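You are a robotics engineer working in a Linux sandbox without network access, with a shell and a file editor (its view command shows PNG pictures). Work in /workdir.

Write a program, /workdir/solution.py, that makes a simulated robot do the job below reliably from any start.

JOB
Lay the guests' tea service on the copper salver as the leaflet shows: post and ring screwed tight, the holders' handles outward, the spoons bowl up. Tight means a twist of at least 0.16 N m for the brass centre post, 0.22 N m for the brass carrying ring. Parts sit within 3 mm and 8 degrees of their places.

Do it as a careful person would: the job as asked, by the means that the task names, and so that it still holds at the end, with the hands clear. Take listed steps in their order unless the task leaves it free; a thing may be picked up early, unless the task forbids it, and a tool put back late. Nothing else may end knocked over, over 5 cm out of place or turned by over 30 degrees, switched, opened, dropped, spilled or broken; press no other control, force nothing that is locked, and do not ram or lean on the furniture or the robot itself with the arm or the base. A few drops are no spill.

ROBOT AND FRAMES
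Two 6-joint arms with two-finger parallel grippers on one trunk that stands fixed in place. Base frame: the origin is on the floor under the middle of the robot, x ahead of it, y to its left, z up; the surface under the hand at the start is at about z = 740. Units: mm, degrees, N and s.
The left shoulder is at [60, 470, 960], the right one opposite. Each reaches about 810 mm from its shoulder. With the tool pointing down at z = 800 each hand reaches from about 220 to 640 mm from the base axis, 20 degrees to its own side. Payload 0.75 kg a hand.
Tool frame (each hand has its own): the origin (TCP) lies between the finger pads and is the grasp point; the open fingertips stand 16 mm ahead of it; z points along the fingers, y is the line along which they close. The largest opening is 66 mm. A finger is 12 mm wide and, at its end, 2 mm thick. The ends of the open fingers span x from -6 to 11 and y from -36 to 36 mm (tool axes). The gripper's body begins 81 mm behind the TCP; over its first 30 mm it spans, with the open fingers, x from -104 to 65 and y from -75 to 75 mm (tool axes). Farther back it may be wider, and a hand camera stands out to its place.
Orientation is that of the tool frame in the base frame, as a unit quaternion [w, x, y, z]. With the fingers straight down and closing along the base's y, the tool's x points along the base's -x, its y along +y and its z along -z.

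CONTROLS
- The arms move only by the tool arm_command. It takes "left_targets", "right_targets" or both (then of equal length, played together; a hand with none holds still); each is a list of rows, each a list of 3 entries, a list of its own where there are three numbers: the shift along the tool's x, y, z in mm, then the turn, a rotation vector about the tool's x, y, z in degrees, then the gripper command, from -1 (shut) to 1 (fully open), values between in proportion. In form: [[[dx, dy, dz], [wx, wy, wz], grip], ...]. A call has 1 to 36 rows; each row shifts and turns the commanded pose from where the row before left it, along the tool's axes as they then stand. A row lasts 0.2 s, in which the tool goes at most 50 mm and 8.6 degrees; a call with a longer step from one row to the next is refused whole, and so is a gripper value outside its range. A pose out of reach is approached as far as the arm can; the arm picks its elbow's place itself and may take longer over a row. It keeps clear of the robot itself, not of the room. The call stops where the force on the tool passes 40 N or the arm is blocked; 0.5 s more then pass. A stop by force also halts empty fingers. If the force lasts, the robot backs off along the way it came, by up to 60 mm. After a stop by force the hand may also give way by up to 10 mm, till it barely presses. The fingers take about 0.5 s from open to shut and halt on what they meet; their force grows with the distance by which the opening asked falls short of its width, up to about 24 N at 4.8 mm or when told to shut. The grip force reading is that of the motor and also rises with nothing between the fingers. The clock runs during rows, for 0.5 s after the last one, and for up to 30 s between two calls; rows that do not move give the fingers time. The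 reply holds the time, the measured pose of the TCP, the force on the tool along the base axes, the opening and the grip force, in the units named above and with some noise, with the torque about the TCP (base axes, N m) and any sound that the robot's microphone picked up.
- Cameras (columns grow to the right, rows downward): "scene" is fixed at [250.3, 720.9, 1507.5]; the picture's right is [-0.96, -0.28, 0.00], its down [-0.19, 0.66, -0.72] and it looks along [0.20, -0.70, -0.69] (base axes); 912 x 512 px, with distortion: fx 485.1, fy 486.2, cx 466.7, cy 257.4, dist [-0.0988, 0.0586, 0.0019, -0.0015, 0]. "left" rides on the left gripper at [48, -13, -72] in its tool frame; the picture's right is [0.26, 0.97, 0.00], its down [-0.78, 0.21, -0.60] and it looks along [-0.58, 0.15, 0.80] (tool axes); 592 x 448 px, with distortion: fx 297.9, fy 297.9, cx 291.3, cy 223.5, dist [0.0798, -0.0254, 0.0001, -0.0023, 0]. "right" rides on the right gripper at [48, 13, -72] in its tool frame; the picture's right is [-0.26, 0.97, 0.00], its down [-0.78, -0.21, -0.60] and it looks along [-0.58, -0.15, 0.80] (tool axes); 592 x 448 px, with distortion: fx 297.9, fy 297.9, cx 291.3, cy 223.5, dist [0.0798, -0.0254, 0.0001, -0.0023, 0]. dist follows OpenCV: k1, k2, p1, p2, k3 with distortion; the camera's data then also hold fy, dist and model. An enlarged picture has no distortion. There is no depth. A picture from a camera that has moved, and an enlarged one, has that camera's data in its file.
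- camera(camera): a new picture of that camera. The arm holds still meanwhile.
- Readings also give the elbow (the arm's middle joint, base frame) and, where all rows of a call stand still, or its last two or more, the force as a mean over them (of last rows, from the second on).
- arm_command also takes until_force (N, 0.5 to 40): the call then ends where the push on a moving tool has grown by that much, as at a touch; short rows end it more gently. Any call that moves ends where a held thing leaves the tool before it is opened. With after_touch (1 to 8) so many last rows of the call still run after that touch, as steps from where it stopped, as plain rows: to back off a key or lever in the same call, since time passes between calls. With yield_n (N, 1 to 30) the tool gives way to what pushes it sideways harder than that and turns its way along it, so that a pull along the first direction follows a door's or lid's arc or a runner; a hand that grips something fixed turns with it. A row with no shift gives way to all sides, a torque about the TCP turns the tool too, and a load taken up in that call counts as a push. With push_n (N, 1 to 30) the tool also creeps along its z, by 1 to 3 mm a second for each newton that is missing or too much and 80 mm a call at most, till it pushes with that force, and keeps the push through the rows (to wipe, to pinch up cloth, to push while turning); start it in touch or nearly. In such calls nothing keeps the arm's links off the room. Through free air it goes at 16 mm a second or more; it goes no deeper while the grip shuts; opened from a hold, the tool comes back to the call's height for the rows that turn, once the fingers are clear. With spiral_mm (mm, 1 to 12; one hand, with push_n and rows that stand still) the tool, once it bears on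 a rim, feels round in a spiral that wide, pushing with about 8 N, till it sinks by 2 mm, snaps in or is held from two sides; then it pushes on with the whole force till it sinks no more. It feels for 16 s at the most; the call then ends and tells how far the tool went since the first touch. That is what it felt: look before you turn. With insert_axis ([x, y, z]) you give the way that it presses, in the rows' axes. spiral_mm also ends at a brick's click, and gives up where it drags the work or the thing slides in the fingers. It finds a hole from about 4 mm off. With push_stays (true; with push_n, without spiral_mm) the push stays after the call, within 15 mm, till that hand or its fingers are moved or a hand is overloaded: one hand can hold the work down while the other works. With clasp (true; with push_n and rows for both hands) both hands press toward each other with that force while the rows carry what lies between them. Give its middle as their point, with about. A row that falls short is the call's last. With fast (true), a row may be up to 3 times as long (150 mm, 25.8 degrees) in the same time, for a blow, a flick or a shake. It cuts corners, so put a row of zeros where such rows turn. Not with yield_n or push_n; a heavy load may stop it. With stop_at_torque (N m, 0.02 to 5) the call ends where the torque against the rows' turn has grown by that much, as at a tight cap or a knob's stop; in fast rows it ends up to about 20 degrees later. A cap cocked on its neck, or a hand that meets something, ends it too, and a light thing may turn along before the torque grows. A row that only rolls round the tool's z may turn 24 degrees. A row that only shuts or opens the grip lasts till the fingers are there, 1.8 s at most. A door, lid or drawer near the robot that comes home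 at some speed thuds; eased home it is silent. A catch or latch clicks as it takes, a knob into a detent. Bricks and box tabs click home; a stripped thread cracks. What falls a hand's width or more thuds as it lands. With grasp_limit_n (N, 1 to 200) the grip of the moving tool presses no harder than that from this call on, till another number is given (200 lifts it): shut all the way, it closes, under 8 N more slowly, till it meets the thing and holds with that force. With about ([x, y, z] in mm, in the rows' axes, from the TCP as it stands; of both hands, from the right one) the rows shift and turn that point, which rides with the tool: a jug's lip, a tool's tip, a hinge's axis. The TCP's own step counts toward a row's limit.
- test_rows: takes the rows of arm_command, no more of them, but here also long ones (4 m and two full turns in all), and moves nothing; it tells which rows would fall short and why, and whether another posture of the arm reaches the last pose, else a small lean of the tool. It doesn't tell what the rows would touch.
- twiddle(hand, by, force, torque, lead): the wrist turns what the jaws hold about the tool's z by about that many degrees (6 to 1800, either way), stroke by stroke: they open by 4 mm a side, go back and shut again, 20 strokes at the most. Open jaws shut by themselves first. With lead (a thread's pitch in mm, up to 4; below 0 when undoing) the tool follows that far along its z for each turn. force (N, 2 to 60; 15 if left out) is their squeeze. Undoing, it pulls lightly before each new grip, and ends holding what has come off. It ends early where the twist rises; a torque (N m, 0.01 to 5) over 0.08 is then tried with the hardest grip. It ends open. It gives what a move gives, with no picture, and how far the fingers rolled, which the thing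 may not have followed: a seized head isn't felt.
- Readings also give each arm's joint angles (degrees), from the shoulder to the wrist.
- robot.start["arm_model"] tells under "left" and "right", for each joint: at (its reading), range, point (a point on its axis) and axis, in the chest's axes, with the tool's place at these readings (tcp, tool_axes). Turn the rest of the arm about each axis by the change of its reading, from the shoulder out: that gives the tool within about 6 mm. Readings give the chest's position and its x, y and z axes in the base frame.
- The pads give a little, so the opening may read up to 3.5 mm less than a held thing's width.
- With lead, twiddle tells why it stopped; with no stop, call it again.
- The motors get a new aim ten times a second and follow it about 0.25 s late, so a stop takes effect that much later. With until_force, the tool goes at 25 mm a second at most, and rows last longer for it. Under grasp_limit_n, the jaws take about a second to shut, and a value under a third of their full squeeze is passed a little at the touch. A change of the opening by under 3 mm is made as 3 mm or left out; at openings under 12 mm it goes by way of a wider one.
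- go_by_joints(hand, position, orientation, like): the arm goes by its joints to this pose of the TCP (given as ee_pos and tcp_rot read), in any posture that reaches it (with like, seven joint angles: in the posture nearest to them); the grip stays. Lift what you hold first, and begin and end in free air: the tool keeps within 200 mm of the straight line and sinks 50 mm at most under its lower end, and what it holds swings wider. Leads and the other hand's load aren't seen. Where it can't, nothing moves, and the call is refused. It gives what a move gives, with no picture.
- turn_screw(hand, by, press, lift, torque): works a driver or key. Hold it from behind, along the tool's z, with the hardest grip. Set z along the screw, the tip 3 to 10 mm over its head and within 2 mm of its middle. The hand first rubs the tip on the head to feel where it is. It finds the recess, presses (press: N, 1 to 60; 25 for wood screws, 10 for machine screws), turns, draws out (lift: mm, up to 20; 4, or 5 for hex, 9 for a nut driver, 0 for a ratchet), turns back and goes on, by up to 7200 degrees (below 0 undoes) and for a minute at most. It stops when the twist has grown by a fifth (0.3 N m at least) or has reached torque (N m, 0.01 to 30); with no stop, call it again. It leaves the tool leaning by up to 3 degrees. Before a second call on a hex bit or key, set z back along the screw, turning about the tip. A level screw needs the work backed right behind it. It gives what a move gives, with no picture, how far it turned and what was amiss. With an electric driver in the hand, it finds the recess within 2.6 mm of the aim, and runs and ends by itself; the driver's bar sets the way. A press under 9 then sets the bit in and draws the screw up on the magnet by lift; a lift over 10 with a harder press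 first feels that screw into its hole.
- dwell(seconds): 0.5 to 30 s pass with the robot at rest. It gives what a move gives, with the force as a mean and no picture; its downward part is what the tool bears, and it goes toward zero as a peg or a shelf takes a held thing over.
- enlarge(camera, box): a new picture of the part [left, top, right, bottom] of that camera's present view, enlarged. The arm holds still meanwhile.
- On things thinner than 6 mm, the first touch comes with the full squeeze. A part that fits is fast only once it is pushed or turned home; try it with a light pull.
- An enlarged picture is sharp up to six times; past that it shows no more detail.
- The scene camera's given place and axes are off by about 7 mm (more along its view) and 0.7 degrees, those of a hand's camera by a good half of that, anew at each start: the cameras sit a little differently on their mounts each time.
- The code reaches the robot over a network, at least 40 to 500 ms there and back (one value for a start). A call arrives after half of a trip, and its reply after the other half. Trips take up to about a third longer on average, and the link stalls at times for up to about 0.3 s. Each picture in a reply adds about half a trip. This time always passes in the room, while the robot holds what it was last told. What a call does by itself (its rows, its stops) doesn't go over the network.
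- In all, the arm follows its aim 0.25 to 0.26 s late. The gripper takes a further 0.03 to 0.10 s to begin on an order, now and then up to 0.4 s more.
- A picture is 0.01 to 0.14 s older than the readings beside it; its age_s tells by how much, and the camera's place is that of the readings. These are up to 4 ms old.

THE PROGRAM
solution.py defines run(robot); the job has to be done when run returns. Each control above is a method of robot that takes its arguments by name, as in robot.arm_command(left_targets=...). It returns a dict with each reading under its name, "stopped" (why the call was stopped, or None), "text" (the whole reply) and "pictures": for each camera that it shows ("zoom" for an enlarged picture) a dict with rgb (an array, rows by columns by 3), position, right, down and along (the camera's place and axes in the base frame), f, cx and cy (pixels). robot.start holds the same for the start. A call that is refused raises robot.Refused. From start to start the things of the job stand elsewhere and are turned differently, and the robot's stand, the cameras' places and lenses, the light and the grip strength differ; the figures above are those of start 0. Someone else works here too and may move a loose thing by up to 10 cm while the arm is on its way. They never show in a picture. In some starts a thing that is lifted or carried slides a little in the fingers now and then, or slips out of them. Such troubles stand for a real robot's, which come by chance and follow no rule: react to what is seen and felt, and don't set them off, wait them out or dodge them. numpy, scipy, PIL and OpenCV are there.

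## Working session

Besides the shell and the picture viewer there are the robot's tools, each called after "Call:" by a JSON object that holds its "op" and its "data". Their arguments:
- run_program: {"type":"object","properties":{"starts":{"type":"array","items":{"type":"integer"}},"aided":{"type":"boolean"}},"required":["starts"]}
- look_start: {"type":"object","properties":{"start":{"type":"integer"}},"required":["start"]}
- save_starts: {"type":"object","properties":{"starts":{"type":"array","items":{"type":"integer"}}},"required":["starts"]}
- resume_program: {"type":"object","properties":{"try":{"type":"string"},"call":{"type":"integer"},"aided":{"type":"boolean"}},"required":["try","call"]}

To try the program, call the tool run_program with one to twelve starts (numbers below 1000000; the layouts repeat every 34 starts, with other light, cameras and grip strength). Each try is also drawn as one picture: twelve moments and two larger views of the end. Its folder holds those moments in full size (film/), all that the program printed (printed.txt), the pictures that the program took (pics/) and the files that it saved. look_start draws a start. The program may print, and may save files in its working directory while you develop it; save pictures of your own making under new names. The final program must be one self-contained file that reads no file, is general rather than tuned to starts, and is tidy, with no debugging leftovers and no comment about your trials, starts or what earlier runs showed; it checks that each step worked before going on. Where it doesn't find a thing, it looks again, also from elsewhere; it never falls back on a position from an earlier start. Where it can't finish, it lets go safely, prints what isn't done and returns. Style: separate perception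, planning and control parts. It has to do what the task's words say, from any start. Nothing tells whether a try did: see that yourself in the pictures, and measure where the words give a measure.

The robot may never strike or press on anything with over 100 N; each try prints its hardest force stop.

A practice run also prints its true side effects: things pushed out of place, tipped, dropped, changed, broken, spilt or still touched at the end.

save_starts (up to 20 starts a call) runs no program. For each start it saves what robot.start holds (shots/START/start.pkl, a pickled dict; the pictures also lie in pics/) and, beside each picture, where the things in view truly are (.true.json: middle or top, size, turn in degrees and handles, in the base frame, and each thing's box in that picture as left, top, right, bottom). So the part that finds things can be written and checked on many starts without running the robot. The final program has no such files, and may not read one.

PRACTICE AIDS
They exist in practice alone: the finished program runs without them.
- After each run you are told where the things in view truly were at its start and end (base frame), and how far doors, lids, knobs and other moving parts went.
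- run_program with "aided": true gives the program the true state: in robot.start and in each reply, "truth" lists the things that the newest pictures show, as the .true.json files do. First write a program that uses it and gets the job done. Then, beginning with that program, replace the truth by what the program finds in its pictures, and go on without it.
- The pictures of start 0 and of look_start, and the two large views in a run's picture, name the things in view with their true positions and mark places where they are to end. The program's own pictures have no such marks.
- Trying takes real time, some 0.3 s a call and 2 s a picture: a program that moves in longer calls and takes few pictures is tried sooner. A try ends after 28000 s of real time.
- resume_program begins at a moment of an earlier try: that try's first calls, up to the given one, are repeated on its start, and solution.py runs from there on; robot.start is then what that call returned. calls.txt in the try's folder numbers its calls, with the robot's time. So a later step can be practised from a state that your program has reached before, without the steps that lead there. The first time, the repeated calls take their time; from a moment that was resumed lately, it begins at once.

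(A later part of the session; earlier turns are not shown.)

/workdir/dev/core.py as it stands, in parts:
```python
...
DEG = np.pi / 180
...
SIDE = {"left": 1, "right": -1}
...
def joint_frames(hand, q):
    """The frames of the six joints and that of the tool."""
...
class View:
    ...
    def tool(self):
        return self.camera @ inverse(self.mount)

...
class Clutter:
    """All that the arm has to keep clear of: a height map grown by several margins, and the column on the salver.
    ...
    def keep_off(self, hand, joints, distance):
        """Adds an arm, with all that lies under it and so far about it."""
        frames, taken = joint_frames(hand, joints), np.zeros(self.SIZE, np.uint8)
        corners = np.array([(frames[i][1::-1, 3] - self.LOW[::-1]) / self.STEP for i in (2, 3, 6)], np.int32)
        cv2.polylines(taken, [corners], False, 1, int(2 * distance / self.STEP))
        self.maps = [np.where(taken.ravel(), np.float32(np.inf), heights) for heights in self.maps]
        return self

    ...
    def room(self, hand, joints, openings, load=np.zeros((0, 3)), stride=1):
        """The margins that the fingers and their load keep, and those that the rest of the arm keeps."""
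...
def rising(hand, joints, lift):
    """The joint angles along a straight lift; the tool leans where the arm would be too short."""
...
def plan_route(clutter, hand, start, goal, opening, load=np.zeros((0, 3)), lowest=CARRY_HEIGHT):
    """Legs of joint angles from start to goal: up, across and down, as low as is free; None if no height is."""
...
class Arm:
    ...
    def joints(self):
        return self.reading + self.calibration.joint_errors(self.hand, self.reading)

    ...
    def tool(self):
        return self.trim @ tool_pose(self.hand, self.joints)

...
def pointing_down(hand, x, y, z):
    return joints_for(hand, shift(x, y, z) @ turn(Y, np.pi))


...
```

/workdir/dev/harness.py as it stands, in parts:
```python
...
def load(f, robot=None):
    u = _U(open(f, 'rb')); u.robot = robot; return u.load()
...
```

```bash
cd /workdir && tail -n 130 runs/040_start69/out.txt | grep -v "checkpoint" | cut -c1-230 | head -90
```

```text
[871 1556s 181c]  locate right True mat [484.99 121.2    0.46 -25.31  20.06   3.21] trim [ 0.24  0.01  0.14  0.02  0.08 -0.06] tool [353. 113. 912.]
[871 1556s 181c]   seated lid [380.  135.  848.3] t0.3 y-49 moved [ 0.  -0.4  0.6] sup 0.86 pre 1.28 [165.]
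[871 1556s 181c] PLACE lid 2 off [-0.1  0.9 -0.9] tilt 0.3 yaw 127
[871 1556s 181c] plan pull None
[871 1556s 181c] FILL spoon 0
[871 1556s 183c] plan ('spoon', '[630.9 -54.6 751.8] t3.3 y90', 'right', np.float64(8.0), array([397.44,  70.48, 756.  ]))
[871 1556s 183c]  grip (np.int64(3), 'w', array(4.8), array([624.76, -56.82, 847.92]), array([ 0.23,  0.68, -0.69]))
[875 1570s 184c]  locate right True mat [484.92 121.12   0.44 -25.48  19.75   3.15] trim [-0.97 -0.01  0.47 -0.02 -0.02  0.03] tool [616. -83. 875.]
[875 1570s 184c]   seated spoon [631.8 -54.1 751.9] t5.1 y91 moved [1.  0.6 0.1] sup 0.77 pre 1.16 [122.]
[875 1570s 184c]  grip (np.int64(3), 'w', array(4.8), array([622.97, -58.25, 847.76]), array([ 0.23,  0.7 , -0.67]))
[876 1572s 184c]    slide 70.0 err [ 0.15 -0.52  1.78] [ 0.01 -0.02 -0.12] F [3.0, 1.6, -1.2]
[877 1573s 184c]    slide 70.0 err [-0.07  0.92  2.35] [ 0.06 -0.04 -0.07] F [3.6, 2.3, -0.9]
[878 1573s 184c]  locate right True mat [484.86 121.05   0.43 -25.58  19.72   3.14] trim [-0.67 -0.04  0.39 -0.03  0.02  0.05] tool [618. -73. 865.]
[878 1573s 184c]   seated spoon [631.7 -54.4 751.8] t4.9 y91 moved [-0.  -0.1 -0. ] sup 0.74 pre 1.14 [134.]
[878 1573s 184c]    settle 0 err [-0.29  0.25  2.24]
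[879 1578s 184c]    slide 22.0 err [-0.21 -0.47  0.38] [0.14 0.21 0.1 ] F [-1.0, -0.8, -0.7]
[879 1578s 184c]    settle 0 err [-0.21 -0.47  0.38]
[880 1580s 184c]    grip 0 gap 4.4 6.8
[881 1585s 185c]    slide 22.0 err [-0.55 -0.37 -0.31] [ 0.38 -0.31  0.04] F [11.2, 4.8, -0.1]
[882 1587s 185c]    slide 70.0 err [ 0.14 -0.26 -0.25] [0.07 0.02 0.12] F [7.5, 3.7, -0.5]
[883 1588s 185c]    slide 70.0 err [0.04 0.28 3.63] [ 0.26 -0.45 -0.25] F [4.9, 1.9, -0.4]
[884 1589s 185c]    slide 70.0 err [-0.19  0.87 -3.  ] [ 0.38 -0.19 -0.2 ] F [0.8, 1.1, -2.4]
[885 1591s 185c]    slide 70.0 err [0.66 1.61 3.95] [ 0.72 -0.76 -0.21] F [-5.7, -3.2, -0.8]
[886 1592s 185c]    grip 0 gap 4.4 6.9
[886 1592s 185c]   DRAWN
[887 1592s 185c]  locate right True mat [484.61 120.43   0.36 -25.68  19.68   3.15] trim [-0.2   0.01  0.27 -0.05 -0.04  0.04] tool [628. -57. 905.]
[887 1592s 185c]   held spoon change [ 0.1  0.2  0.   0.8  0.  -0.4] foot [66.8 -1.2 70.9] dfoot [ 0.1 -1.3  0. ] [631.8 -53.3 807.5] t2.1 y75 sup 0.81 pre 1.1 [111.] gap 4.4
[887 1592s 185c]  release (None, '[397.4  70.5 756. ] t0.0 y79', array([ 0.13,  0.69, -0.71]))
[890 1601s 185c] plan watch [-251.62   73.49  182.75] [-0.98  0.2   0.02]
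[892 1608s 188c]  locate left True mat [484.67 120.22   0.42 -25.77  19.64   3.14] trim [ 0.7  -0.24 -1.01 -0.06 -0.17 -0.06] tool [214. 138. 968.]
[892 1608s 188c] plan watch [ 36.66 236.47 210.86] [-0.48 -0.88  0.  ]
[894 1615s 190c]  locate left True mat [484.81 120.24   0.42 -25.83  19.68   3.14] trim [-0.05  0.13 -0.32  0.01 -0.01 -0.02] tool [190.  24. 937.]
[895 1615s 191c]  locate right True mat [484.82 120.25   0.42 -25.81  19.71   3.14] trim [-0.14  0.18 -0.62 -0.01  0.07 -0.  ] tool [398.  66. 918.]
[895 1615s 192c]   held spoon change [ 3.1 -0.3  4.  -1.3  1.   0.2] foot [71.2  0.3 73.7] dfoot [4.4 1.4 2.8] [396.4  67.8 815.3] t1.6 y79 sup 0.56 pre 0.83 [108.  57.  59.] gap 4.4
[895 1615s 192c]  release (None, '[397.4  70.5 756. ] t0.0 y79', array([ 0.15,  0.7 , -0.7 ]))
[900 1628s 192c]    settle 4 err [ 1.21  2.13 10.13]
[901 1629s 192c]    dip err [-1.35  0.   -4.25] F [-1.5, -2.6, 1.5]
[902 1630s 192c]    slide 22.0 err [0.23 0.59 0.91] [-0.87  0.3   0.16] F [-3.9, -3.7, 0.7]
[903 1632s 192c]    slide 22.0 err [-0.6   0.71  0.68] [-0.31  0.13  0.02] F [1.6, 0.5, 2.6]
[904 1633s 192c]    slide 22.0 err [-1.15  0.71  1.11] [-0.82  0.3  -0.09] F [-2.3, -3.6, 1.5]
[905 1634s 192c]    slide 22.0 err [-0.08  0.16  2.34] [-0.12  0.02  0.07] F [1.7, -0.5, 4.2]
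[905 1634s 192c]   LOWER short -0.2
[905 1634s 193c] plan watch [-247.6    27.73  249.45] [-0.98  0.21 -0.  ]
[907 1638s 194c]  locate left True mat [484.83 120.31   0.43 -25.88  19.67   3.13] trim [-0.06 -0.11  0.38  0.    0.   -0.05] tool [193.  80. 932.]
[907 1638s 194c] plan watch [ 58.4  259.59 186.85] [-0.11 -0.99  0.  ]
[908 1638s 196c]  locate right True mat [484.85 120.33   0.43 -25.85  19.69   3.12] trim [ 0.46  0.11 -0.21  0.03 -0.1   0.01] tool [397.  67. 856.]
[908 1638s 197c]   held spoon change [-0.2 -0.  -0.5  0.3  1.3  1. ] foot [72.6  1.  71.6] dfoot [ 1.5  0.8 -2.1] [396.2  67.7 754.1] t1.4 y78 sup 0.56 pre 0.73 [61. 22.] gap 4.4
[908 1638s 197c]   LOWER gone in True [-0.52 -2.1 ]
[910 1645s 197c]    grip 31.8 gap 31.6 0.0
[911 1647s 197c]    slide 70.0 err [ 0.85 -0.08 -0.59] [-0.02  0.    0.02] F [1.5, 1.4, -1.4]
[912 1648s 197c]    grip 40 gap 39.4 0.1
[913 1648s 197c]  locate right True mat [484.81 120.3    0.43 -25.82  19.7    3.12] trim [-0.   -0.02 -0.03 -0.01  0.02 -0.01] tool [392.  39. 884.]
[914 1648s 199c]  locate left True mat [484.83 120.33   0.43 -25.87  19.68   3.12] trim [ 0.26  0.02  0.31 -0.01 -0.04 -0.02] tool [194.  80. 932.]
[914 1648s 199c]   seated spoon [396.9  69.6 756. ] t3.6 y75 moved [0.5 1.8 1.9] sup 0.62 pre 0.97 [71. 49.]
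[914 1648s 199c] PLACE spoon 2 off [-3.  -0.8 -0.1] tilt 3.6 yaw 116
[914 1648s 199c] plan pull None
[914 1648s 199c] FILL spoon 0
[914 1648s 200c] plan ('spoon', '[396.9  69.6 756. ] t3.6 y75', 'left', np.float64(1.2), None)
[914 1648s 200c] SETBACK the left arm finds no free way
Setback: the left arm finds no free way.
[914 1648s 200c] plan pull None
[914 1648s 200c] FILL spoon 0
[914 1648s 201c] plan ('spoon', '[396.9  69.6 756. ] t3.6 y75', 'left', np.float64(2.2), None)
[914 1648s 201c] SETBACK the left arm finds no free way
Setback: the left arm finds no free way.
[914 1648s 201c] plan pull None
[914 1648s 201c] FILL spoon 0
[914 1648s 202c] plan ('spoon', '[396.9  69.6 756. ] t3.6 y75', 'left', np.float64(3.2), None)
[914 1648s 202c] SETBACK the left arm finds no free way
Setback: the left arm finds no free way.
[914 1648s 202c] plan pull None
[914 1648s 202c] FILL spoon 0
[914 1648s 203c] plan ('spoon', '[396.9  69.6 756. ] t3.6 y75', 'left', np.float64(4.2), None)
[914 1648s 203c] SETBACK the left arm finds no free way
Setback: the left arm finds no free way.
[914 1648s 203c] plan pull None
[914 1648s 203c] FILL spoon 0
[914 1648s 204c] plan ('spoon', '[396.9  69.6 756. ] t3.6 y75', 'left', np.float64(5.2), None)
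[914 1648s 204c] SETBACK the left arm finds no free way
Setback: the left arm finds no free way.
[914 1648s 204c] plan pull None
[914 1648s 204c] FILL spoon 0
[914 1648s 205c] plan ('spoon', '[396.9  69.6 756. ] t3.6 y75', 'left', np.float64(6.2), None)
[914 1648s 206c] SETBACK the left arm finds no free way
Setback: the left arm finds no free way.
[914 1648s 206c] plan pull None
[914 1648s 206c] FILL spoon 0
[914 1648s 207c] plan ('spoon', '[396.9  69.6 756. ] t3.6 y75', 'left', np.float64(7.2), None)
[914 1648s 207c] SETBACK the left arm finds no free way
Setback: the left arm finds no free way.
```

```bash
cd /workdir && grep -n "no free way" runs/040_start72/out.txt | head -3; awk -F'[][ ]' '$2>=1180' runs/040_start72/out.txt | cut -c1-220 | head -70
```

```text
1387:[1199 2442s 489c] SETBACK the right arm finds no free way
1388:Setback: the right arm finds no free way.
1391:[1199 2442s 489c] SETBACK the right arm finds no free way
Setback: the holder isn't where it was.
[1180 2396s 463c]  locate left True mat [481.54 223.8    0.53   8.44  -4.79  -0.45] trim [ 0.23 -0.46 -0.35  0.   -0.01  0.01] tool [424. 149. 917.]
[1180 2396s 463c]   held spoon change [ 8.1  0.8 14.5  0.  -1.5  1.1] foot [ 53.7   2.8 100.3] dfoot [ 5.8  1.7 15.8] [425.2 152.9 803.2] t1.5 y74 sup 0.78 pre 1.11 [107.  43.] gap 4.7
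[1180 2396s 463c]  release (2, '[423.6 152.5 756. ] t0.0 y75', array([ 0.15,  0.45, -0.88]))
[1181 2407s 463c]    slide 70.0 err [ 0.66  0.12 -0.39] [ 0.02 -0.06 -0.29] F [1.3, -2.6, -0.5]
[1181 2407s 464c] plan watch [-328.1  -103.28  219.28] [-0.97  0.26 -0.03]
[1183 2409s 465c]  locate right True mat [481.76 224.02   0.53   8.43  -4.76  -0.45] trim [-0.22  0.04 -0.5  -0.06  0.02 -0.01] tool [156.  56. 972.]
[1183 2409s 465c] plan watch [  89.38 -315.59  212.16] [ 0.3  -0.95  0.  ]
[1184 2409s 469c]  locate left True mat [481.71 224.07   0.53   8.98  -4.15  -0.24] trim [-0.12 -0.16 -0.09 -0.02 -0.01  0.01] tool [424. 153. 932.]
[1184 2409s 471c]   held spoon NOT SEEN sup 0.62 pre 0.87 [88. 57.] gap 4.7
[1184 2409s 471c]  release (2, '[424.6 153.2 756. ] t0.0 y75', array([ 0.15,  0.45, -0.88]))
[1185 2419s 471c]    settle 0 err [ 1.77 -2.33  7.87]
[1186 2420s 471c]    dip err [-0.13  0.79 -4.3 ] F [-0.5, -0.8, 2.3]
[1187 2421s 471c]    slide 22.0 err [-0.53  0.94 -0.39] [-0.68 -0.95  0.8 ] F [-6.0, 6.4, -0.2]
[1188 2423s 471c]    slide 22.0 err [0.92 0.4  1.96] [ 0.16 -0.22  1.55] F [6.3, -8.2, -1.0]
[1189 2424s 471c]    slide 22.0 err [-0.38 -0.27 -0.48] [-0.42 -0.73  0.12] F [-5.0, 6.7, -0.4]
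[1190 2426s 471c]    slide 22.0 err [ 0.9  -0.3   2.33] [ 0.07 -0.19  0.44] F [6.0, -8.5, -2.0]
[1190 2426s 471c]   LOWER short -0.2
[1190 2426s 471c] plan watch [-365.92  -59.13  249.04] [-0.96  0.27 -0.02]
[1192 2428s 473c]  locate right True mat [481.7  224.03   0.54   8.08  -3.37  -0.18] trim [ 0.03 -0.09  0.4   0.03 -0.01  0.07] tool [122.  88. 943.]
[1192 2428s 473c] plan watch [  35.92 -358.34  227.64] [ 0.16 -0.99  0.  ]
[1193 2428s 479c]  locate left True mat [481.72 223.93   0.55   7.93  -3.46  -0.37] trim [-0.3   0.87  0.19  0.07 -0.03 -0.05] tool [424. 153. 869.]
[1193 2428s 481c]   held spoon NOT SEEN sup 0.68 pre 0.94 [68. 34.] gap 4.7
[1193 2428s 481c]   LOWER gone in True [-0.14  1.17]
[1195 2440s 481c]    grip 31.8 gap 31.6 0.1
[1196 2442s 481c]    slide 70.0 err [-0.35  0.16  0.2 ] [ 0.01 -0.05  0.3 ] F [0.5, -0.1, -0.6]
[1197 2442s 481c]    grip 40 gap 39.7 0.1
[1198 2442s 486c]  locate left True mat [481.72 223.87   0.56   7.94  -3.43  -0.43] trim [-0.06  0.01  0.31 -0.02  0.03 -0.01] tool [419. 135. 904.]
[1199 2442s 488c]  locate right True mat [481.72 223.85   0.57   7.93  -3.36  -0.42] trim [ 0.15 -0.03  0.18 -0.    0.    0.04] tool [122.  88. 944.]
[1199 2442s 488c]   seated spoon [423.3 155.8 756.3] t4.9 y80 moved [-1.   1.1 -0.7] sup 0.57 pre 0.85 [91. 36.]
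[1199 2442s 488c] PLACE spoon 2 off [ 2.7 -0.5  0.1] tilt 4.9 yaw 125
[1199 2442s 488c] checkpoint 1199
[1199 2442s 488c] FILL inspect
[1199 2442s 489c] SETBACK the right arm finds no free way
Setback: the right arm finds no free way.
[1199 2442s 489c] checkpoint 1199
[1199 2442s 489c] FILL inspect
[1199 2442s 489c] SETBACK the right arm finds no free way
Setback: the right arm finds no free way.
[1199 2442s 489c] checkpoint 1199
[1199 2442s 489c] FILL inspect
[1199 2442s 490c] SETBACK the right arm finds no free way
Setback: the right arm finds no free way.
[1199 2442s 490c] checkpoint 1199
[1199 2442s 490c] FILL inspect
[1199 2442s 490c] SETBACK the right arm finds no free way
Setback: the right arm finds no free way.
[1199 2442s 490c] checkpoint 1199
[1199 2442s 490c] FILL inspect
[1199 2442s 490c] SETBACK the right arm finds no free way
Setback: the right arm finds no free way.
[1199 2442s 490c] checkpoint 1199
[1199 2442s 490c] FILL inspect
[1199 2442s 491c] SETBACK the right arm finds no free way
Setback: the right arm finds no free way.
[1199 2442s 491c] checkpoint 1199
[1199 2442s 491c] FILL inspect
[1199 2442s 491c] SETBACK the right arm finds no free way
Setback: the right arm finds no free way.
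[1199 2442s 491c] checkpoint 1199
[1199 2442s 491c] FILL inspect
[1199 2442s 492c] SETBACK the right arm finds no free way
Setback: the right arm finds no free way.
[1199 2442s 492c] checkpoint 1199
[1199 2442s 492c] FILL inspect
[1199 2442s 492c] SETBACK the right arm finds no free way
Setback: the right arm finds no free way.
[1199 2442s 492c] checkpoint 1199
[1199 2442s 492c] FILL inspect
[1199 2442s 492c] SETBACK the right arm finds no free way
```

```bash
cd /workdir/dev && cat rp.py | head -60; ls ../runs/040_start69/state_9* ../runs/040_start72/state_119*
```

```text
# replay helpers: from rp import *
import sys,os,glob
exec(open('/workdir/dev/core.py').read()); exec(open('/workdir/dev/harness.py').read())
sys.path.insert(0,'/workdir'); from montage import montage
def rundir(r):
    if isinstance(r,str) and '_' in r: return '/workdir/runs/'+r
    return glob.glob(f'/workdir/runs/{int(r):03d}_*')[0]
def look(r,n,locate=True):
    d=rundir(r); cal,things,held,hand,joints,opening,f,c,*bs=load(f'{d}/look_{n}.pkl')
    rgb=cv2.imread(f'{d}/look_{n}.png')[...,::-1]; v=View(hand,dict(rgb=rgb,f=f,cx=c[0],cy=c[1]),joints,opening); v.rgb=rgb; v.call=n; v.beside=bs[0] if bs else None
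    w=World(); w.calibration,w.things=cal,things
    if locate: v.ok=w.locate(v,held)
    return w,v,held
def looks(r): return sorted(int(f.split('_')[-1][:-4]) for f in glob.glob(rundir(r)+'/look_*.pkl'))
def crop(im,v,p,half,k):
    u=(v.project(carry(inverse(v.camera),p))*k).astype(int); x0=int(np.clip(u[0]-half,0,max(0,im.shape[1]-2*half))); y0=int(np.clip(u[1]-half,0,max(0,im.shape[0]-2*half))); return im[y0:y0+2*half,x0:x0+2*half]
def survey(r,lo,hi):
    vs=[]
    for n in looks(r):
        if lo<=n<=hi:
            w,v,held=look(r,n); vs.append((v,w.calibration.mat()))
    for v,m in vs: v.camera=w.calibration.mat()@inverse(m)@v.camera
    w.views=[v for v,m in vs]; return w
../runs/040_start69/state_914.pkl
../runs/040_start72/state_1199.pkl
```

```bash
cd /workdir/dev && cat > t93.py <<'EOF'
from rp import *
for f in ('040_start69/state_914.pkl','040_start72/state_1199.pkl'):
    job,_=load('/workdir/runs/'+f)
    idle=job.idle; print(f,idle.hand,idle.joints/DEG,idle.tool[:3,3],job.watching,'work',job.arm.joints/DEG,job.arm.tool[:3,3])
    fr=joint_frames(job.arm.hand,job.arm.joints); print([x[:3,3].round() for x in fr])
    fr=joint_frames(idle.hand,idle.joints); print([x[:3,3].round() for x in fr])
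    for d in (0,60,90,110,130,160):
        c=Clutter(job.world)
        if d: c.keep_off(job.arm.hand,job.arm.joints,d)
        goal=pointing_down(idle.hand,300,600*SIDE[idle.hand],1060)
        print(d,c.room(idle.hand,idle.joints[None],66),plan_route(c,idle.hand,idle.joints,goal,66) is not None)
    c=Clutter(job.world).keep_off(job.arm.hand,job.arm.joints,110)
    for h in (900,950,1000,1050,1100):
        w=rising(idle.hand,idle.joints,np.r_[0,0,h-idle.tool[2,3]]); print(h,len(w),np.minimum(*c.room(idle.hand,w,66)),(w[-1]/DEG).round())
        g=rising(idle.hand,goal,np.r_[0,0,max(0,h-1044)])[-1]; a=np.linspace(w[-1],g,30); print('    ',*c.room(idle.hand,a,66))
EOF
python3 t93.py
```

```text
040_start69/state_914.pkl left [-96.19  22.27 107.15  63.13  79.14  41.1 ] [193.65  80.   932.15] True work [ 50.66  34.22  86.06  49.32  25.77 -66.23] [391.86  38.69 883.77]
[array([  60., -470.,  960.]), array([  60., -470.,  960.]), array([ 198., -301., 1175.]), array([ 362., -101., 1023.]), array([ 362., -101., 1023.]), array([ 362., -101., 1023.]), array([392.,  39., 884.])]
[array([ 60., 470., 960.]), array([ 60., 470., 960.]), array([  42.,  302., 1215.]), array([  17.,   72., 1025.]), array([  17.,   72., 1025.]), array([  17.,   72., 1025.]), array([194.,  80., 932.])]
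0 (array([6]), array([6])) True
60 (array([6]), array([6])) True
90 (array([6]), array([6])) True
110 (array([6]), array([6])) False
130 (array([6]), array([6])) False
160 (array([6]), array([6])) False
900 12 [6 6 6 6 6 6 6 6 6 6 5 5] [-96.  26. 108.  64.  77.  36.]
     [6 6 6 6 6 0 0 0 6 6 6 6 6 6 6 6 6 6 6 6 6 6 6 6 6 6 6 6 6 6] [5 6 6 6 6 0 0 0 0 0 0 0 6 6 6 6 6 6 6 6 6 6 6 6 6 6 6 6 6 6]
950 12 [6 6 6 6 6 6 6 6 6 6 6 6] [-96.  20. 106.  63.  80.  44.]
     [6 6 6 6 6 0 0 6 6 6 6 6 6 6 6 6 6 6 6 6 6 6 6 6 6 6 6 6 6 6] [6 6 6 6 6 0 0 0 0 6 0 6 6 6 6 6 6 6 6 6 6 6 6 6 6 6 6 6 6 6]
1000 12 [6 6 6 6 6 6 6 6 6 6 6 6] [-96.  15. 103.  62.  84.  51.]
     [6 6 6 6 6 0 0 6 6 6 6 6 6 6 6 6 6 6 6 6 6 6 6 6 6 6 6 6 6 6] [6 6 6 6 6 0 0 0 0 6 6 6 6 6 6 6 6 6 6 6 6 6 6 6 6 6 6 6 6 6]
1050 12 [6 6 6 6 6 6 6 6 6 6 6 6] [-96.  11.  98.  61.  89.  59.]
     [6 6 6 6 6 6 0 6 6 6 6 6 6 6 6 6 6 6 6 6 6 6 6 6 6 6 6 6 6 6] [6 6 6 6 6 0 0 0 0 6 6 6 6 6 6 6 6 6 6 6 6 6 6 6 6 6 6 6 6 6]
1100 12 [6 6 6 6 6 6 6 6 6 6 6 6] [-96.   9.  92.  61.  93.  67.]
     [6 6 6 6 6 0 0 6 6 6 6 6 6 6 6 6 6 6 6 6 6 6 6 6 6 6 6 6 6 6] [6 6 6 6 6 0 0 0 0 6 6 6 6 6 6 6 6 6 6 6 6 6 6 6 6 6 6 6 6 6]
040_start72/state_1199.pkl right [ 103.37   41.66   76.21  -76.9    76.87 -109.17] [122.07  88.07 944.15] True work [ -52.43   42.     60.23   23.57   94.43 -128.7 ] [418.56 134.78 904.22]
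[array([ 60., 470., 960.]), array([ 60., 470., 960.]), array([ 209.,  276., 1143.]), array([ 388.,   43., 1080.]), array([ 388.,   43., 1080.]), array([ 388.,   43., 1080.]), array([419., 135., 904.])]
[array([  60., -470.,  960.]), array([  60., -470.,  960.]), array([   4., -233., 1145.]), array([ -58.,   25., 1004.]), array([ -58.,   25., 1004.]), array([ -58.,   25., 1004.]), array([122.,  88., 944.])]
0 (array([6]), array([6])) True
60 (array([6]), array([6])) True
90 (array([6]), array([6])) False
110 (array([6]), array([6])) False
130 (array([6]), array([6])) False
160 (array([6]), array([6])) False
900 12 [6 6 6 6 6 6 6 6 6 5 4 2] [ 103.   46.   77.  -78.   76. -104.]
     [6 6 0 0 0 0 0 0 0 0 6 6 6 6 6 6 6 6 6 6 6 6 6 6 6 6 6 6 6 6] [2 5 6 6 6 0 0 0 0 0 0 6 6 6 6 6 6 6 6 6 6 6 6 6 6 6 6 6 6 6]
950 12 [6 6 6 6 6 6 6 6 6 6 6 6] [ 103.   41.   76.  -77.   77. -110.]
     [6 6 0 0 0 0 0 0 0 0 6 6 6 6 6 6 6 6 6 6 6 6 6 6 6 6 6 6 6 6] [6 6 6 6 6 0 0 0 0 0 0 6 6 6 6 6 6 6 6 6 6 6 6 6 6 6 6 6 6 6]
1000 12 [6 6 6 6 6 6 6 6 6 6 6 6] [ 103.   37.   73.  -75.   79. -117.]
     [6 6 6 0 0 0 0 0 0 0 6 6 6 6 6 6 6 6 6 6 6 6 6 6 6 6 6 6 6 6] [6 6 6 6 6 0 0 0 0 0 0 6 6 6 6 6 6 6 6 6 6 6 6 6 6 6 6 6 6 6]
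1050 12 [6 6 6 6 6 6 6 6 6 6 6 6] [ 103.   34.   69.  -74.   81. -124.]
     [6 6 6 0 0 0 0 0 0 0 6 6 6 6 6 6 6 6 6 6 6 6 6 6 6 6 6 6 6 6] [6 6 6 6 6 0 0 0 0 0 0 6 6 6 6 6 6 6 6 6 6 6 6 6 6 6 6 6 6 6]
1100 12 [6 6 6 6 6 6 6 6 6 6 6 6] [ 103.   32.   62.  -73.   83. -132.]
     [6 6 6 0 0 0 0 0 0 0 6 6 6 6 6 6 6 6 6 6 6 6 6 6 6 6 6 6 6 6] [6 6 6 6 6 0 0 0 0 0 0 6 6 6 6 6 6 6 6 6 6 6 6 6 6 6 6 6 6 6]
```

```bash
cd /workdir && awk -F'[][ ]' '$2>=850' runs/040_start72/out.txt | grep -E "FILL|plan \(|held|LOWER|grip 0|PLACE" | cut -c1-200 | head -90
```

```text
[850 1591s 271c]   held lid change [-0.   0.1 -0.1  0.  -0.   0.2] foot [ 2.9  0.1 39.5] dfoot [-0.   0.1 -0.1] [366.7   4.1 766.5] t0.1 y15 sup 0.93 pre 1.41 [166.] gap 11.5
[854 1597s 272c]   LOWER short -0.2
[859 1602s 272c] PLACE lid None off [ 135.5 -120.6  -97.7] tilt 0.3 yaw 105
[859 1602s 272c] FILL lid 1
[859 1602s 273c] plan ('lid', '[367.5   5.  751.5] t0.3 y15', 'left', np.float64(0.0), None)
[869 1628s 274c]    grip 0 gap 11.5 32.9
[871 1629s 275c]   held lid change [ 0.4  0.3 -0.  -0.1 -0.2  0.7] foot [ 3.3  0.4 40.1] dfoot [0.2 0.4 0. ] [366.8   5.6 764.6] t0.3 y-91 sup 0.78 pre 1.25 [160.] gap 11.5
[875 1642s 277c]   held lid change [ 0.4 -0.  -0.8  0.7 -0.4  0. ] foot [ 3.3 -0.1 39.4] dfoot [ 0.1 -0.5 -0.8] [489.4 299.9 868.2] t0.9 y90 sup 0.68 pre 1.0 [164.] gap 11.5
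[886 1658s 277c]   LOWER short -1.5
[891 1663s 281c] PLACE lid 1 off [-0.4 -0.9 -0.4] tilt 0.6 yaw -0
[891 1663s 281c] FILL lid 2
[891 1663s 282c] plan ('lid', '[622.3 -92.5 751.9] t0.1 y-0', 'right', np.float64(4.5), None)
[901 1690s 283c]    grip 0 gap 11.5 32.8
[903 1691s 284c]   held lid change [-0.3 -0.   0.1 -0.  -0.8  0.3] foot [29.2  0.2 25.2] dfoot [-0.6  0.2  0.5] [622.7 -92.6 765.4] t0.3 y89 sup 0.6 pre 0.95 [242.] gap 11.5
[907 1701s 285c]   held lid change [ 0.  -0.   0.   0.   0.7 -0.1] foot [29.5  0.1 24.9] dfoot [ 0.3 -0.  -0.3] [408.3 219.2 870. ] t0.5 y151 sup 0.7 pre 1.06 [243.] gap 11.5
[913 1711s 285c]   LOWER short -1.4
[918 1717s 287c] PLACE lid 2 off [-0.5 -1.2 -1.6] tilt 0.1 yaw -30
[918 1717s 287c] FILL spoon 0
[918 1717s 288c] plan ('spoon', '[626.8   6.9 751.7] t3.4 y91', 'left', np.float64(5.7), None)
[928 1748s 290c]    grip 0 gap 4.3 6.8
[934 1759s 290c]    grip 0 gap 3.7 32.3
[935 1759s 291c]   held spoon change [  -8.9    0.1   10.6 -137.7    4.3 -115.7] foot [73.  -3.9 70.4] dfoot [-0.1 -3.1 -0.1] [629.6   3.4 817.2] t3.0 y-73 sup 0.57 pre 0.88 [81.] gap 3.7
[944 1787s 300c]   held spoon change [ -9.    0.7  12.8 136.5  -6.  112.5] foot [74.1 -2.7 70.9] dfoot [1.1 1.3 0.5] [555.9 288.2 818.8] t1.4 y79 sup 0.66 pre 0.99 [66. 47. 45.] gap 3.7
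[952 1805s 300c]   LOWER short 0.1
[957 1818s 310c]   held spoon NOT SEEN sup 0.54 pre 0.78 [91. 31. 23.] gap 3.7
[957 1818s 310c]   LOWER gone in True [ 0.63 -0.67]
[963 1832s 317c] PLACE spoon 0 off [ 2.9 -2.3 -0.1] tilt 3.8 yaw -65
[963 1832s 317c] FILL spoon 1
[963 1832s 318c] plan ('spoon', '[625.8  48.1 751.7] t3.5 y92', 'left', np.float64(3.4), None)
[973 1865s 320c]    grip 0 gap 4.7 5.3
[980 1878s 320c]    grip 0 gap 4.7 5.3
[981 1878s 320c]   held spoon change [ -4.2   0.2   3.4 113.7   3.3 136.8] foot [56.6  2.9 72.3] dfoot [-0.   2.5 -0.1] [632.9  44.4 814.3] t5.9 y-72 sup 0.63 pre 0.92 [108.] gap 4.7
[990 1904s 327c]   held spoon change [-0.2  0.2  0.2 -1.6  1.5 -1.2] foot [58.3  3.8 70.8] dfoot [ 1.8  0.9 -1.4] [423.4 287.5 818.7] t1.6 y-73 sup 0.6 pre 0.92 [120.  53.  47.] gap 4.7
[999 1926s 327c]   LOWER short -0.5
[1006 1940s 336c]   held spoon change [-1.  -0.2 -0.8  1.3  1.7 -0.6] foot [59.5  1.4 68.3] dfoot [ 1.2 -2.4 -2.5] [420.7 287.5 756.3] t3.1 y-75 sup 0.49 pre 0.66 [64. 18. 15.] gap 4.7
[1006 1940s 336c]   LOWER gone in True [0.85 0.99]
[1012 1951s 342c] PLACE spoon 1 off [-2.5  2.9 -0.2] tilt 4.9 yaw -124
[1012 1951s 342c] FILL spoon 3
[1012 1951s 343c] plan ('spoon', '[627.5 -36.7 751.6] t3.2 y89', 'right', np.float64(6.6), array([421.97, 153.08, 756.  ]))
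[1022 1988s 345c]    grip 0 gap 4.3 8.4
[1028 1999s 345c]    grip 0 gap 3.7 33.0
[1029 1999s 346c]   held spoon NOT SEEN sup 0.76 pre 0.6 [24.] gap 3.7
[1038 2027s 355c]   held spoon change [ 0.   0.1 -0.6 -1.   1.3  0.3] foot [-60.8   0.7  70.3] dfoot [1.6 1.  0.8] [425.1 154.6 824.3] t2.3 y44 sup 0.57 pre 0.83 [12. 45. 40.] gap 3.7
[1046 2046s 355c]   LOWER short 0.8
[1051 2056s 365c]   held spoon change [ -0.2   1.6   6.4   8.1 -22.3 -15.5] foot [-81.8  13.8  49.3] dfoot [-21.   13.1 -21. ] [412.7 123.4 757. ] t22.6 y63 sup 0.47 pre 0.65 [ 0. 28. 16.] gap 3.7
[1051 2056s 365c]   LOWER gone in False [ -3.91 -15.24]
[1056 2070s 366c]   held spoon NOT SEEN sup 0.5 pre 0.46 [30.] gap 3.7
[1065 2092s 377c]   held spoon change [   9.8   -3.6   11.3 -142.    17.6   99. ] foot [-65.8   1.4  71. ] dfoot [ 16.  -12.4  21.7] [440.1 177.5 827.1] t21.2 y-128 sup 0.47 pre 0.79 [ 0. 40. 33.] gap
[1074 2126s 384c]   held spoon change [   7.    -3.6    5.5  124.5   -6.6 -125.6] foot [-63.5   2.   71.7] dfoot [2.3 0.5 0.6] [423.2 151.5 818.4] t0.7 y57 sup 0.45 pre 0.66 [12. 48. 38.] gap 3.7
[1080 2142s 393c]   held spoon change [ 1.3 -0.3 -1.1 -2.6  0.3  4.3] foot [-62.    0.2  70.8] dfoot [ 1.5 -1.7 -0.9] [421.5 154.8 819.3] t2.8 y41 sup 0.54 pre 0.79 [12. 48. 53.] gap 3.7
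[1086 2160s 402c]   held spoon change [   7.    -2.5    6.8  124.6   -4.2 -128.1] foot [-62.    1.6  70.7] dfoot [-0.   1.4 -0.2] [422.9 151.1 815.8] t0.6 y-136 sup 0.57 pre 0.82 [14. 37. 37.] gap 3.7
[1096 2182s 402c]   LOWER short 3.1
[1101 2195s 411c]   held spoon change [-0.7  0.2 -0.  -0.1  1.2  0.3] foot [-61.1   1.6  72. ] dfoot [0.9 0.  1.3] [425.8 153.1 758.4] t2.1 y-133 sup 0.41 pre 0.48 [ 7. 17. 21.] gap 3.7
[1101 2195s 411c]   LOWER gone in True [2.1 0.1]
[1107 2209s 417c] PLACE spoon 2 off [-3.7  0.4 -0.1] tilt 4.0 yaw 75
[1107 2209s 417c] FILL spoon 3
[1107 2209s 418c] plan ('spoon', '[421.9 152.4 756. ] t4.0 y31', 'left', np.float64(1.9), None)
[1120 2258s 427c]    grip 0 gap 4.3 8.4
[1126 2269s 427c]    grip 0 gap 3.7 33.5
[1127 2269s 430c]   held spoon change [-0.  -1.  -0.  -2.  -0.  -2.7] foot [-5.   2.4 95.5] dfoot [ 0.   2.6 -0.1] [423.5 153.9 808.2] t2.3 y67 sup 0.65 pre 0.88 [96.] gap 3.7
[1137 2295s 437c]   held spoon change [-3.   0.4 -1.   1.   0.9  1. ] foot [-6.6  1.  94.6] dfoot [-1.5 -1.4 -0.9] [553.6 154.9 820. ] t1.2 y-0 sup 0.64 pre 0.94 [91. 53. 51.] gap 3.7
[1144 2310s 438c]   LOWER short -0.2
[1149 2320s 445c]   held spoon change [ 0.7 -0.1 -2.   0.  -1.  -1.2] foot [-7.6  1.  92.5] dfoot [-1.   0.  -2.1] [556.  152.2 758.2] t0.9 y1 sup 0.56 pre 0.73 [45. 21. 16.] gap 3.7
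[1149 2320s 445c]   LOWER gone in True [ 0.44 -1.49]
[1155 2330s 450c] PLACE spoon 3 off [-2.9 -2.8 -0.2] tilt 4.9 yaw -51
[1155 2330s 450c] FILL spoon 2
[1155 2330s 451c] plan ('spoon', '[627.   90.9 752. ] t4.0 y91', 'left', np.float64(2.2), None)
[1167 2364s 454c]    grip 0 gap 4.7 5.0
[1173 2376s 454c]    grip 0 gap 4.7 5.2
[1174 2376s 454c]   held spoon change [ -1.4  -0.4   0.8  89.2   1.2 154.6] foot [47.8  1.1 84.5] dfoot [-0.   1.3 -0. ] [626.7  90.4 797.4] t4.0 y-72 sup 0.6 pre 0.89 [122.] gap 4.7
[1180 2396s 463c]   held spoon change [ 8.1  0.8 14.5  0.  -1.5  1.1] foot [ 53.7   2.8 100.3] dfoot [ 5.8  1.7 15.8] [425.2 152.9 803.2] t1.5 y74 sup 0.78 pre 1.11 [107.  43.] gap 4.7
[1184 2409s 471c]   held spoon NOT SEEN sup 0.62 pre 0.87 [88. 57.] gap 4.7
[1190 2426s 471c]   LOWER short -0.2
[1193 2428s 481c]   held spoon NOT SEEN sup 0.68 pre 0.94 [68. 34.] gap 4.7
[1193 2428s 481c]   LOWER gone in True [-0.14  1.17]
[1199 2442s 488c] PLACE spoon 2 off [ 2.7 -0.5  0.1] tilt 4.9 yaw 125
[1199 2442s 488c] FILL inspect
[1199 2442s 489c] FILL inspect
[1199 2442s 489c] FILL inspect
[1199 2442s 490c] FILL inspect
[1199 2442s 490c] FILL inspect
[1199 2442s 490c] FILL inspect
[1199 2442s 491c] FILL inspect
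[1199 2442s 491c] FILL inspect
[1199 2442s 492c] FILL inspect
[1199 2442s 492c] FILL inspect
[1199 2442s 492c] FILL inspect
[1199 2442s 493c] FILL inspect
```

```bash
cd /workdir && for s in 70 71 73 74; do echo == $s; awk '/FILL spoon/{f=1} f' runs/040_start$s/out.txt | grep -E "FILL|held spoon|LOWER|SETBACK" | sed -E 's/change \[[^]]*\]//; s/foot \[[^]]*\] dfoot/dfoot/' | cut -c1-150 | awk '{ if ($0 ~ /held/ && $0 ~ /\[[0-9]+\.\] gap/) next; print }' | head -60; done
```

```text
== 70
[781 1475s 124c] FILL spoon 0
[806 1533s 131c]   held spoon  dfoot [ 0.5 -2.9  0.8] [455.6 179.9 818.8] t2.3 y59 sup 0.8 pre 0.98 [38. 44.] gap 3.9
[820 1558s 131c]   LOWER short 1.7
[824 1568s 136c]   held spoon  dfoot [-0.6  1.   0.7] [453.3 180.6 755.8] t0.6 y61 sup 0.63 pre 0.63 [36. 27.] gap 3.9
[824 1568s 136c]   LOWER gone in True [ 0.9  -1.14]
[830 1575s 137c] FILL spoon 1
[855 1646s 146c]   held spoon  dfoot [-0.9  0.4  1.7] [324.1 179.9 820.4] t0.4 y162 sup 0.61 pre 0.92 [91. 49. 42.] gap 4.7
[862 1667s 146c]   LOWER short 0.3
[867 1676s 150c]   held spoon  dfoot [ 2.2  0.8 -1.9] [318.3 181.8 755.5] t1.9 y165 sup 0.59 pre 0.8 [104.  20.  17.] gap 4.7
[867 1676s 150c]   LOWER gone in True [-0.65 -0.42]
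[873 1685s 152c] FILL spoon 3
[897 1745s 160c]   held spoon  dfoot [0.8 1.3 0.2] [454.1  48.9 819. ] t1.1 y104 sup 0.59 pre 0.81 [ 0. 47.] gap 4.4
[906 1765s 161c]   LOWER short 1.3
[911 1777s 164c]   held spoon  dfoot [ 0.5 -0.7  0.4] [453.7  49.4 756.2] t0.5 y106 sup 0.57 pre 0.73 [ 5. 23. 23.] gap 4.4
[911 1777s 164c]   LOWER gone in True [0.85 1.16]
[917 1786s 166c] FILL spoon 2
[945 1863s 178c]   held spoon  dfoot [ 1.4  0.7 -0.5] [319.8  47.2 820.8] t0.7 y92 sup 0.64 pre 0.98 [96. 54. 54.] gap 3.9
[960 1892s 178c]   LOWER short 2.1
[961 1892s 183c]   LOWER gone in True [0.19 0.79]
[967 1902s 185c] FILL inspect
== 71
[906 1523s 152c] FILL spoon 0
[920 1555s 154c] SETBACK the fingers didn't close on the spoon
[922 1559s 154c] FILL spoon 0
[955 1632s 161c]   held spoon  dfoot [ 1.5 -0.6 -0.1] [564.8 284.7 819.6] t0.9 y89 sup 0.63 pre 0.95 [77. 47. 42.] gap 4.6
[962 1645s 162c]   LOWER short 0.2
[970 1663s 165c]   held spoon  dfoot [ 0.3 -0.7 -1.5] [568.2 281.2 756.2] t1.3 y89 sup 0.45 pre 0.67 [67. 23. 23.] gap 4.6
[970 1663s 165c]   LOWER gone in True [ 3.53 -1.14]
[976 1672s 168c] FILL spoon 1
[1010 1751s 177c]   held spoon  dfoot [-0.2 -0.5  0. ] [432.7 280.6 819.8] t0.2 y87 sup 0.62 pre 0.97 [113.  70.  39.] gap 3.8
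[1016 1765s 177c]   LOWER short -0.3
[1023 1788s 183c]   held spoon  dfoot [ 0.1 -2.4  0. ] [432.2 280.5 755.2] t3.6 y91 sup 0.56 pre 0.81 [99. 47. 22.] gap 3.8
[1023 1788s 183c]   LOWER gone in True [1.52 0.33]
[1029 1797s 185c] FILL spoon 3
[1056 1858s 192c]   held spoon  dfoot [-4.   2.   0.9] [567.1 151.4 823.2] t0.8 y52 sup 0.69 pre 1.03 [107.  43.  37.] gap 4.6
[1062 1875s 196c]   held spoon  dfoot [ 3.3 -0.4  0.6] [564.5 146.1 821.9] t2.4 y-134 sup 0.7 pre 1.06 [108.  57.  37.] gap 4.6
[1071 1893s 197c]   LOWER short -0.0
[1076 1904s 200c]   held spoon  dfoot [ 0.9  0.6 -0.2] [564.3 147.5 754.2] t0.8 y47 sup 0.57 pre 0.73 [81. 17. 19.] gap 4.6
[1076 1904s 200c]   LOWER gone in True [-0.54 -0.01]
[1082 1911s 202c] FILL spoon 2
[1124 1997s 211c]   held spoon  dfoot [ 0.1  0.3 -0.5] [435.4 148.3 817.7] t1.0 y72 sup 0.62 pre 0.83 [43. 52. 40.] gap 4.6
[1132 2014s 211c]   LOWER short 1.5
[1136 2026s 219c]   held spoon  dfoot [ 0.  -0.8 -1.1] [432.9 148.6 755.1] t0.5 y74 sup 0.62 pre 0.63 [47. 20.] gap 4.6
[1136 2026s 219c]   LOWER gone in True [0.22 0.58]
[1142 2036s 221c] FILL inspect
== 73
[783 1310s 135c] FILL spoon 0
[812 1371s 141c]   held spoon  dfoot [-1.6  1.3  1.7] [458.  134.9 819.7] t2.1 y73 sup 0.69 pre 1.03 [85. 47. 49.] gap 4.1
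[821 1386s 141c]   LOWER short -0.4
[828 1402s 146c]   held spoon  dfoot [ 1.4 -1.4 -0.6] [457.  140.2 755.6] t2.1 y74 sup 0.64 pre 0.82 [67. 19. 17.] gap 4.1
[828 1402s 146c]   LOWER gone in True [ 0.85 -0.04]
[834 1410s 148c] FILL spoon 1
[850 1452s 152c] SETBACK the right arm was stopped: stopped in row 3 (right hand): the held thing left the tool; the commanded pose is now the measure
[859 1468s 154c] FILL spoon 1
[883 1524s 162c]   held spoon  dfoot [2.1 2.3 3. ] [320.  138.6 815.7] t2.3 y47 sup 0.63 pre 0.98 [79. 51. 51.] gap 3.7
[891 1539s 162c]   LOWER short 0.1
[896 1552s 166c]   held spoon  dfoot [ 3.   0.9 -0.6] [321.1 138.2 757. ] t3.2 y46 sup 0.55 pre 0.79 [95. 37. 46.] gap 3.7
[896 1552s 166c]   LOWER gone in True [0.39 0.09]
[902 1559s 168c] FILL spoon 3
[928 1618s 177c]   held spoon  dfoot [ 4.  -0.4 -0.5] [458.6   1.  817.1] t1.4 y100 sup 0.66 pre 0.99 [123.  50.  55.] gap 4.1
[932 1628s 182c]   held spoon  dfoot [0.8 0.4 0.4] [457.2   5.3 820. ] t0.2 y103 sup 0.69 pre 1.02 [95. 44.] gap 4.1
[942 1646s 182c]   LOWER short -2.4
[947 1653s 186c]   held spoon  dfoot [ 2.1  0.1 -0.7] [458.    2.9 756.1] t1.5 y105 sup 0.62 pre 0.81 [61. 14. 17.] gap 4.1
[947 1653s 186c]   LOWER gone in True [ 1.3  -1.57]
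[953 1660s 188c] FILL spoon 2
[976 1713s 196c]   held spoon  dfoot [ 0.2 -0.5  1.1] [325.1   4.7 815.9] t0.5 y93 sup 0.72 pre 1.04 [106.  56.] gap 4.1
[982 1726s 196c]   LOWER short 0.7
[987 1738s 201c]   held spoon  dfoot [ 0.9  0.8 -0.2] [323.3   5.  755.2] t1.0 y89 sup 0.57 pre 0.75 [60. 33. 21.] gap 4.1
[987 1738s 201c]   LOWER gone in True [0.56 0.26]
[993 1746s 203c] FILL inspect
== 74
[1027 1604s 168c] FILL spoon 0
[1059 1685s 177c]   held spoon  dfoot [ 2.8  0.2 -2.5] [557.7 190.4 818.8] t2.7 y73 sup 0.62 pre 0.95 [72. 41. 56.] gap 4.6
[1066 1699s 177c]   LOWER short -0.6
[1074 1720s 194c]   held spoon NOT SEEN sup 0.61 pre 0.82 [96. 29. 20.] gap 4.6
[1074 1720s 194c]   LOWER gone in True [ 2.7  -0.29]
[1080 1734s 201c] FILL spoon 1
[1122 1841s 217c]   held spoon  dfoot [-1.2  4.6 -2.6] [420.1  52.2 817.2] t3.0 y28 sup 0.62 pre 0.86 [ 4. 40. 44.] gap 4.6
[1135 1864s 217c]   LOWER short 0.1
[1140 1875s 226c]   held spoon  dfoot [-1.6 -0.4 -0.6] [420.5  59.  753.5] t1.3 y30 sup 0.43 pre 0.47 [ 0. 16. 16.] gap 4.8
[1140 1875s 226c]   LOWER gone in True [-0.31  3.05]
[1146 1887s 233c] FILL spoon 1
[1176 1971s 247c]   held spoon  dfoot [ 2.5 -0.2 -0.2] [425.2 192.  819.3] t1.9 y-108 sup 0.5 pre 0.8 [127.  54.  38.] gap 4.6
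[1189 1993s 248c]   LOWER short 0.2
[1194 2010s 261c]   held spoon  dfoot [ 3.5 -0.5 -1.6] [426.7 193.1 756.6] t2.5 y-103 sup 0.44 pre 0.67 [69. 19. 28.] gap 4.6
[1194 2010s 261c]   LOWER gone in True [1.96 1.65]
[1200 2021s 268c] FILL spoon 3
[1242 2121s 285c]   held spoon  dfoot [ 3.1 -0.1 -2.3] [550.3  52.6 813.5] t1.0 y62 sup 0.52 pre 0.8 [73. 40. 46.] gap 3.8
[1257 2146s 285c]   LOWER short 0.1
[1262 2159s 294c]   held spoon  dfoot [-0.1  0.  -3.2] [555.8  54.7 755.2] t0.9 y58 sup 0.47 pre 0.65 [96. 30. 19.] gap 3.8
[1262 2159s 294c]   LOWER gone in True [0.82 0.93]
[1268 2171s 300c] FILL spoon 2
[1309 2259s 320c]   held spoon  dfoot [5.6 1.6 3.2] [416.3  59.5 813.4] t1.7 y-178 sup 0.62 pre 0.94 [87. 39. 41.] gap 2.3
[1323 2284s 320c]   LOWER short -3.1
[1328 2294s 324c]   held spoon  dfoot [-0.9 -0.5 -2.2] [418.2  56.  756.1] t1.4 y1 sup 0.51 pre 0.79 [87. 32. 24.] gap 2.3
[1328 2294s 324c]   LOWER gone in True [-2.3   0.52]
[1334 2301s 329c] FILL inspect
```

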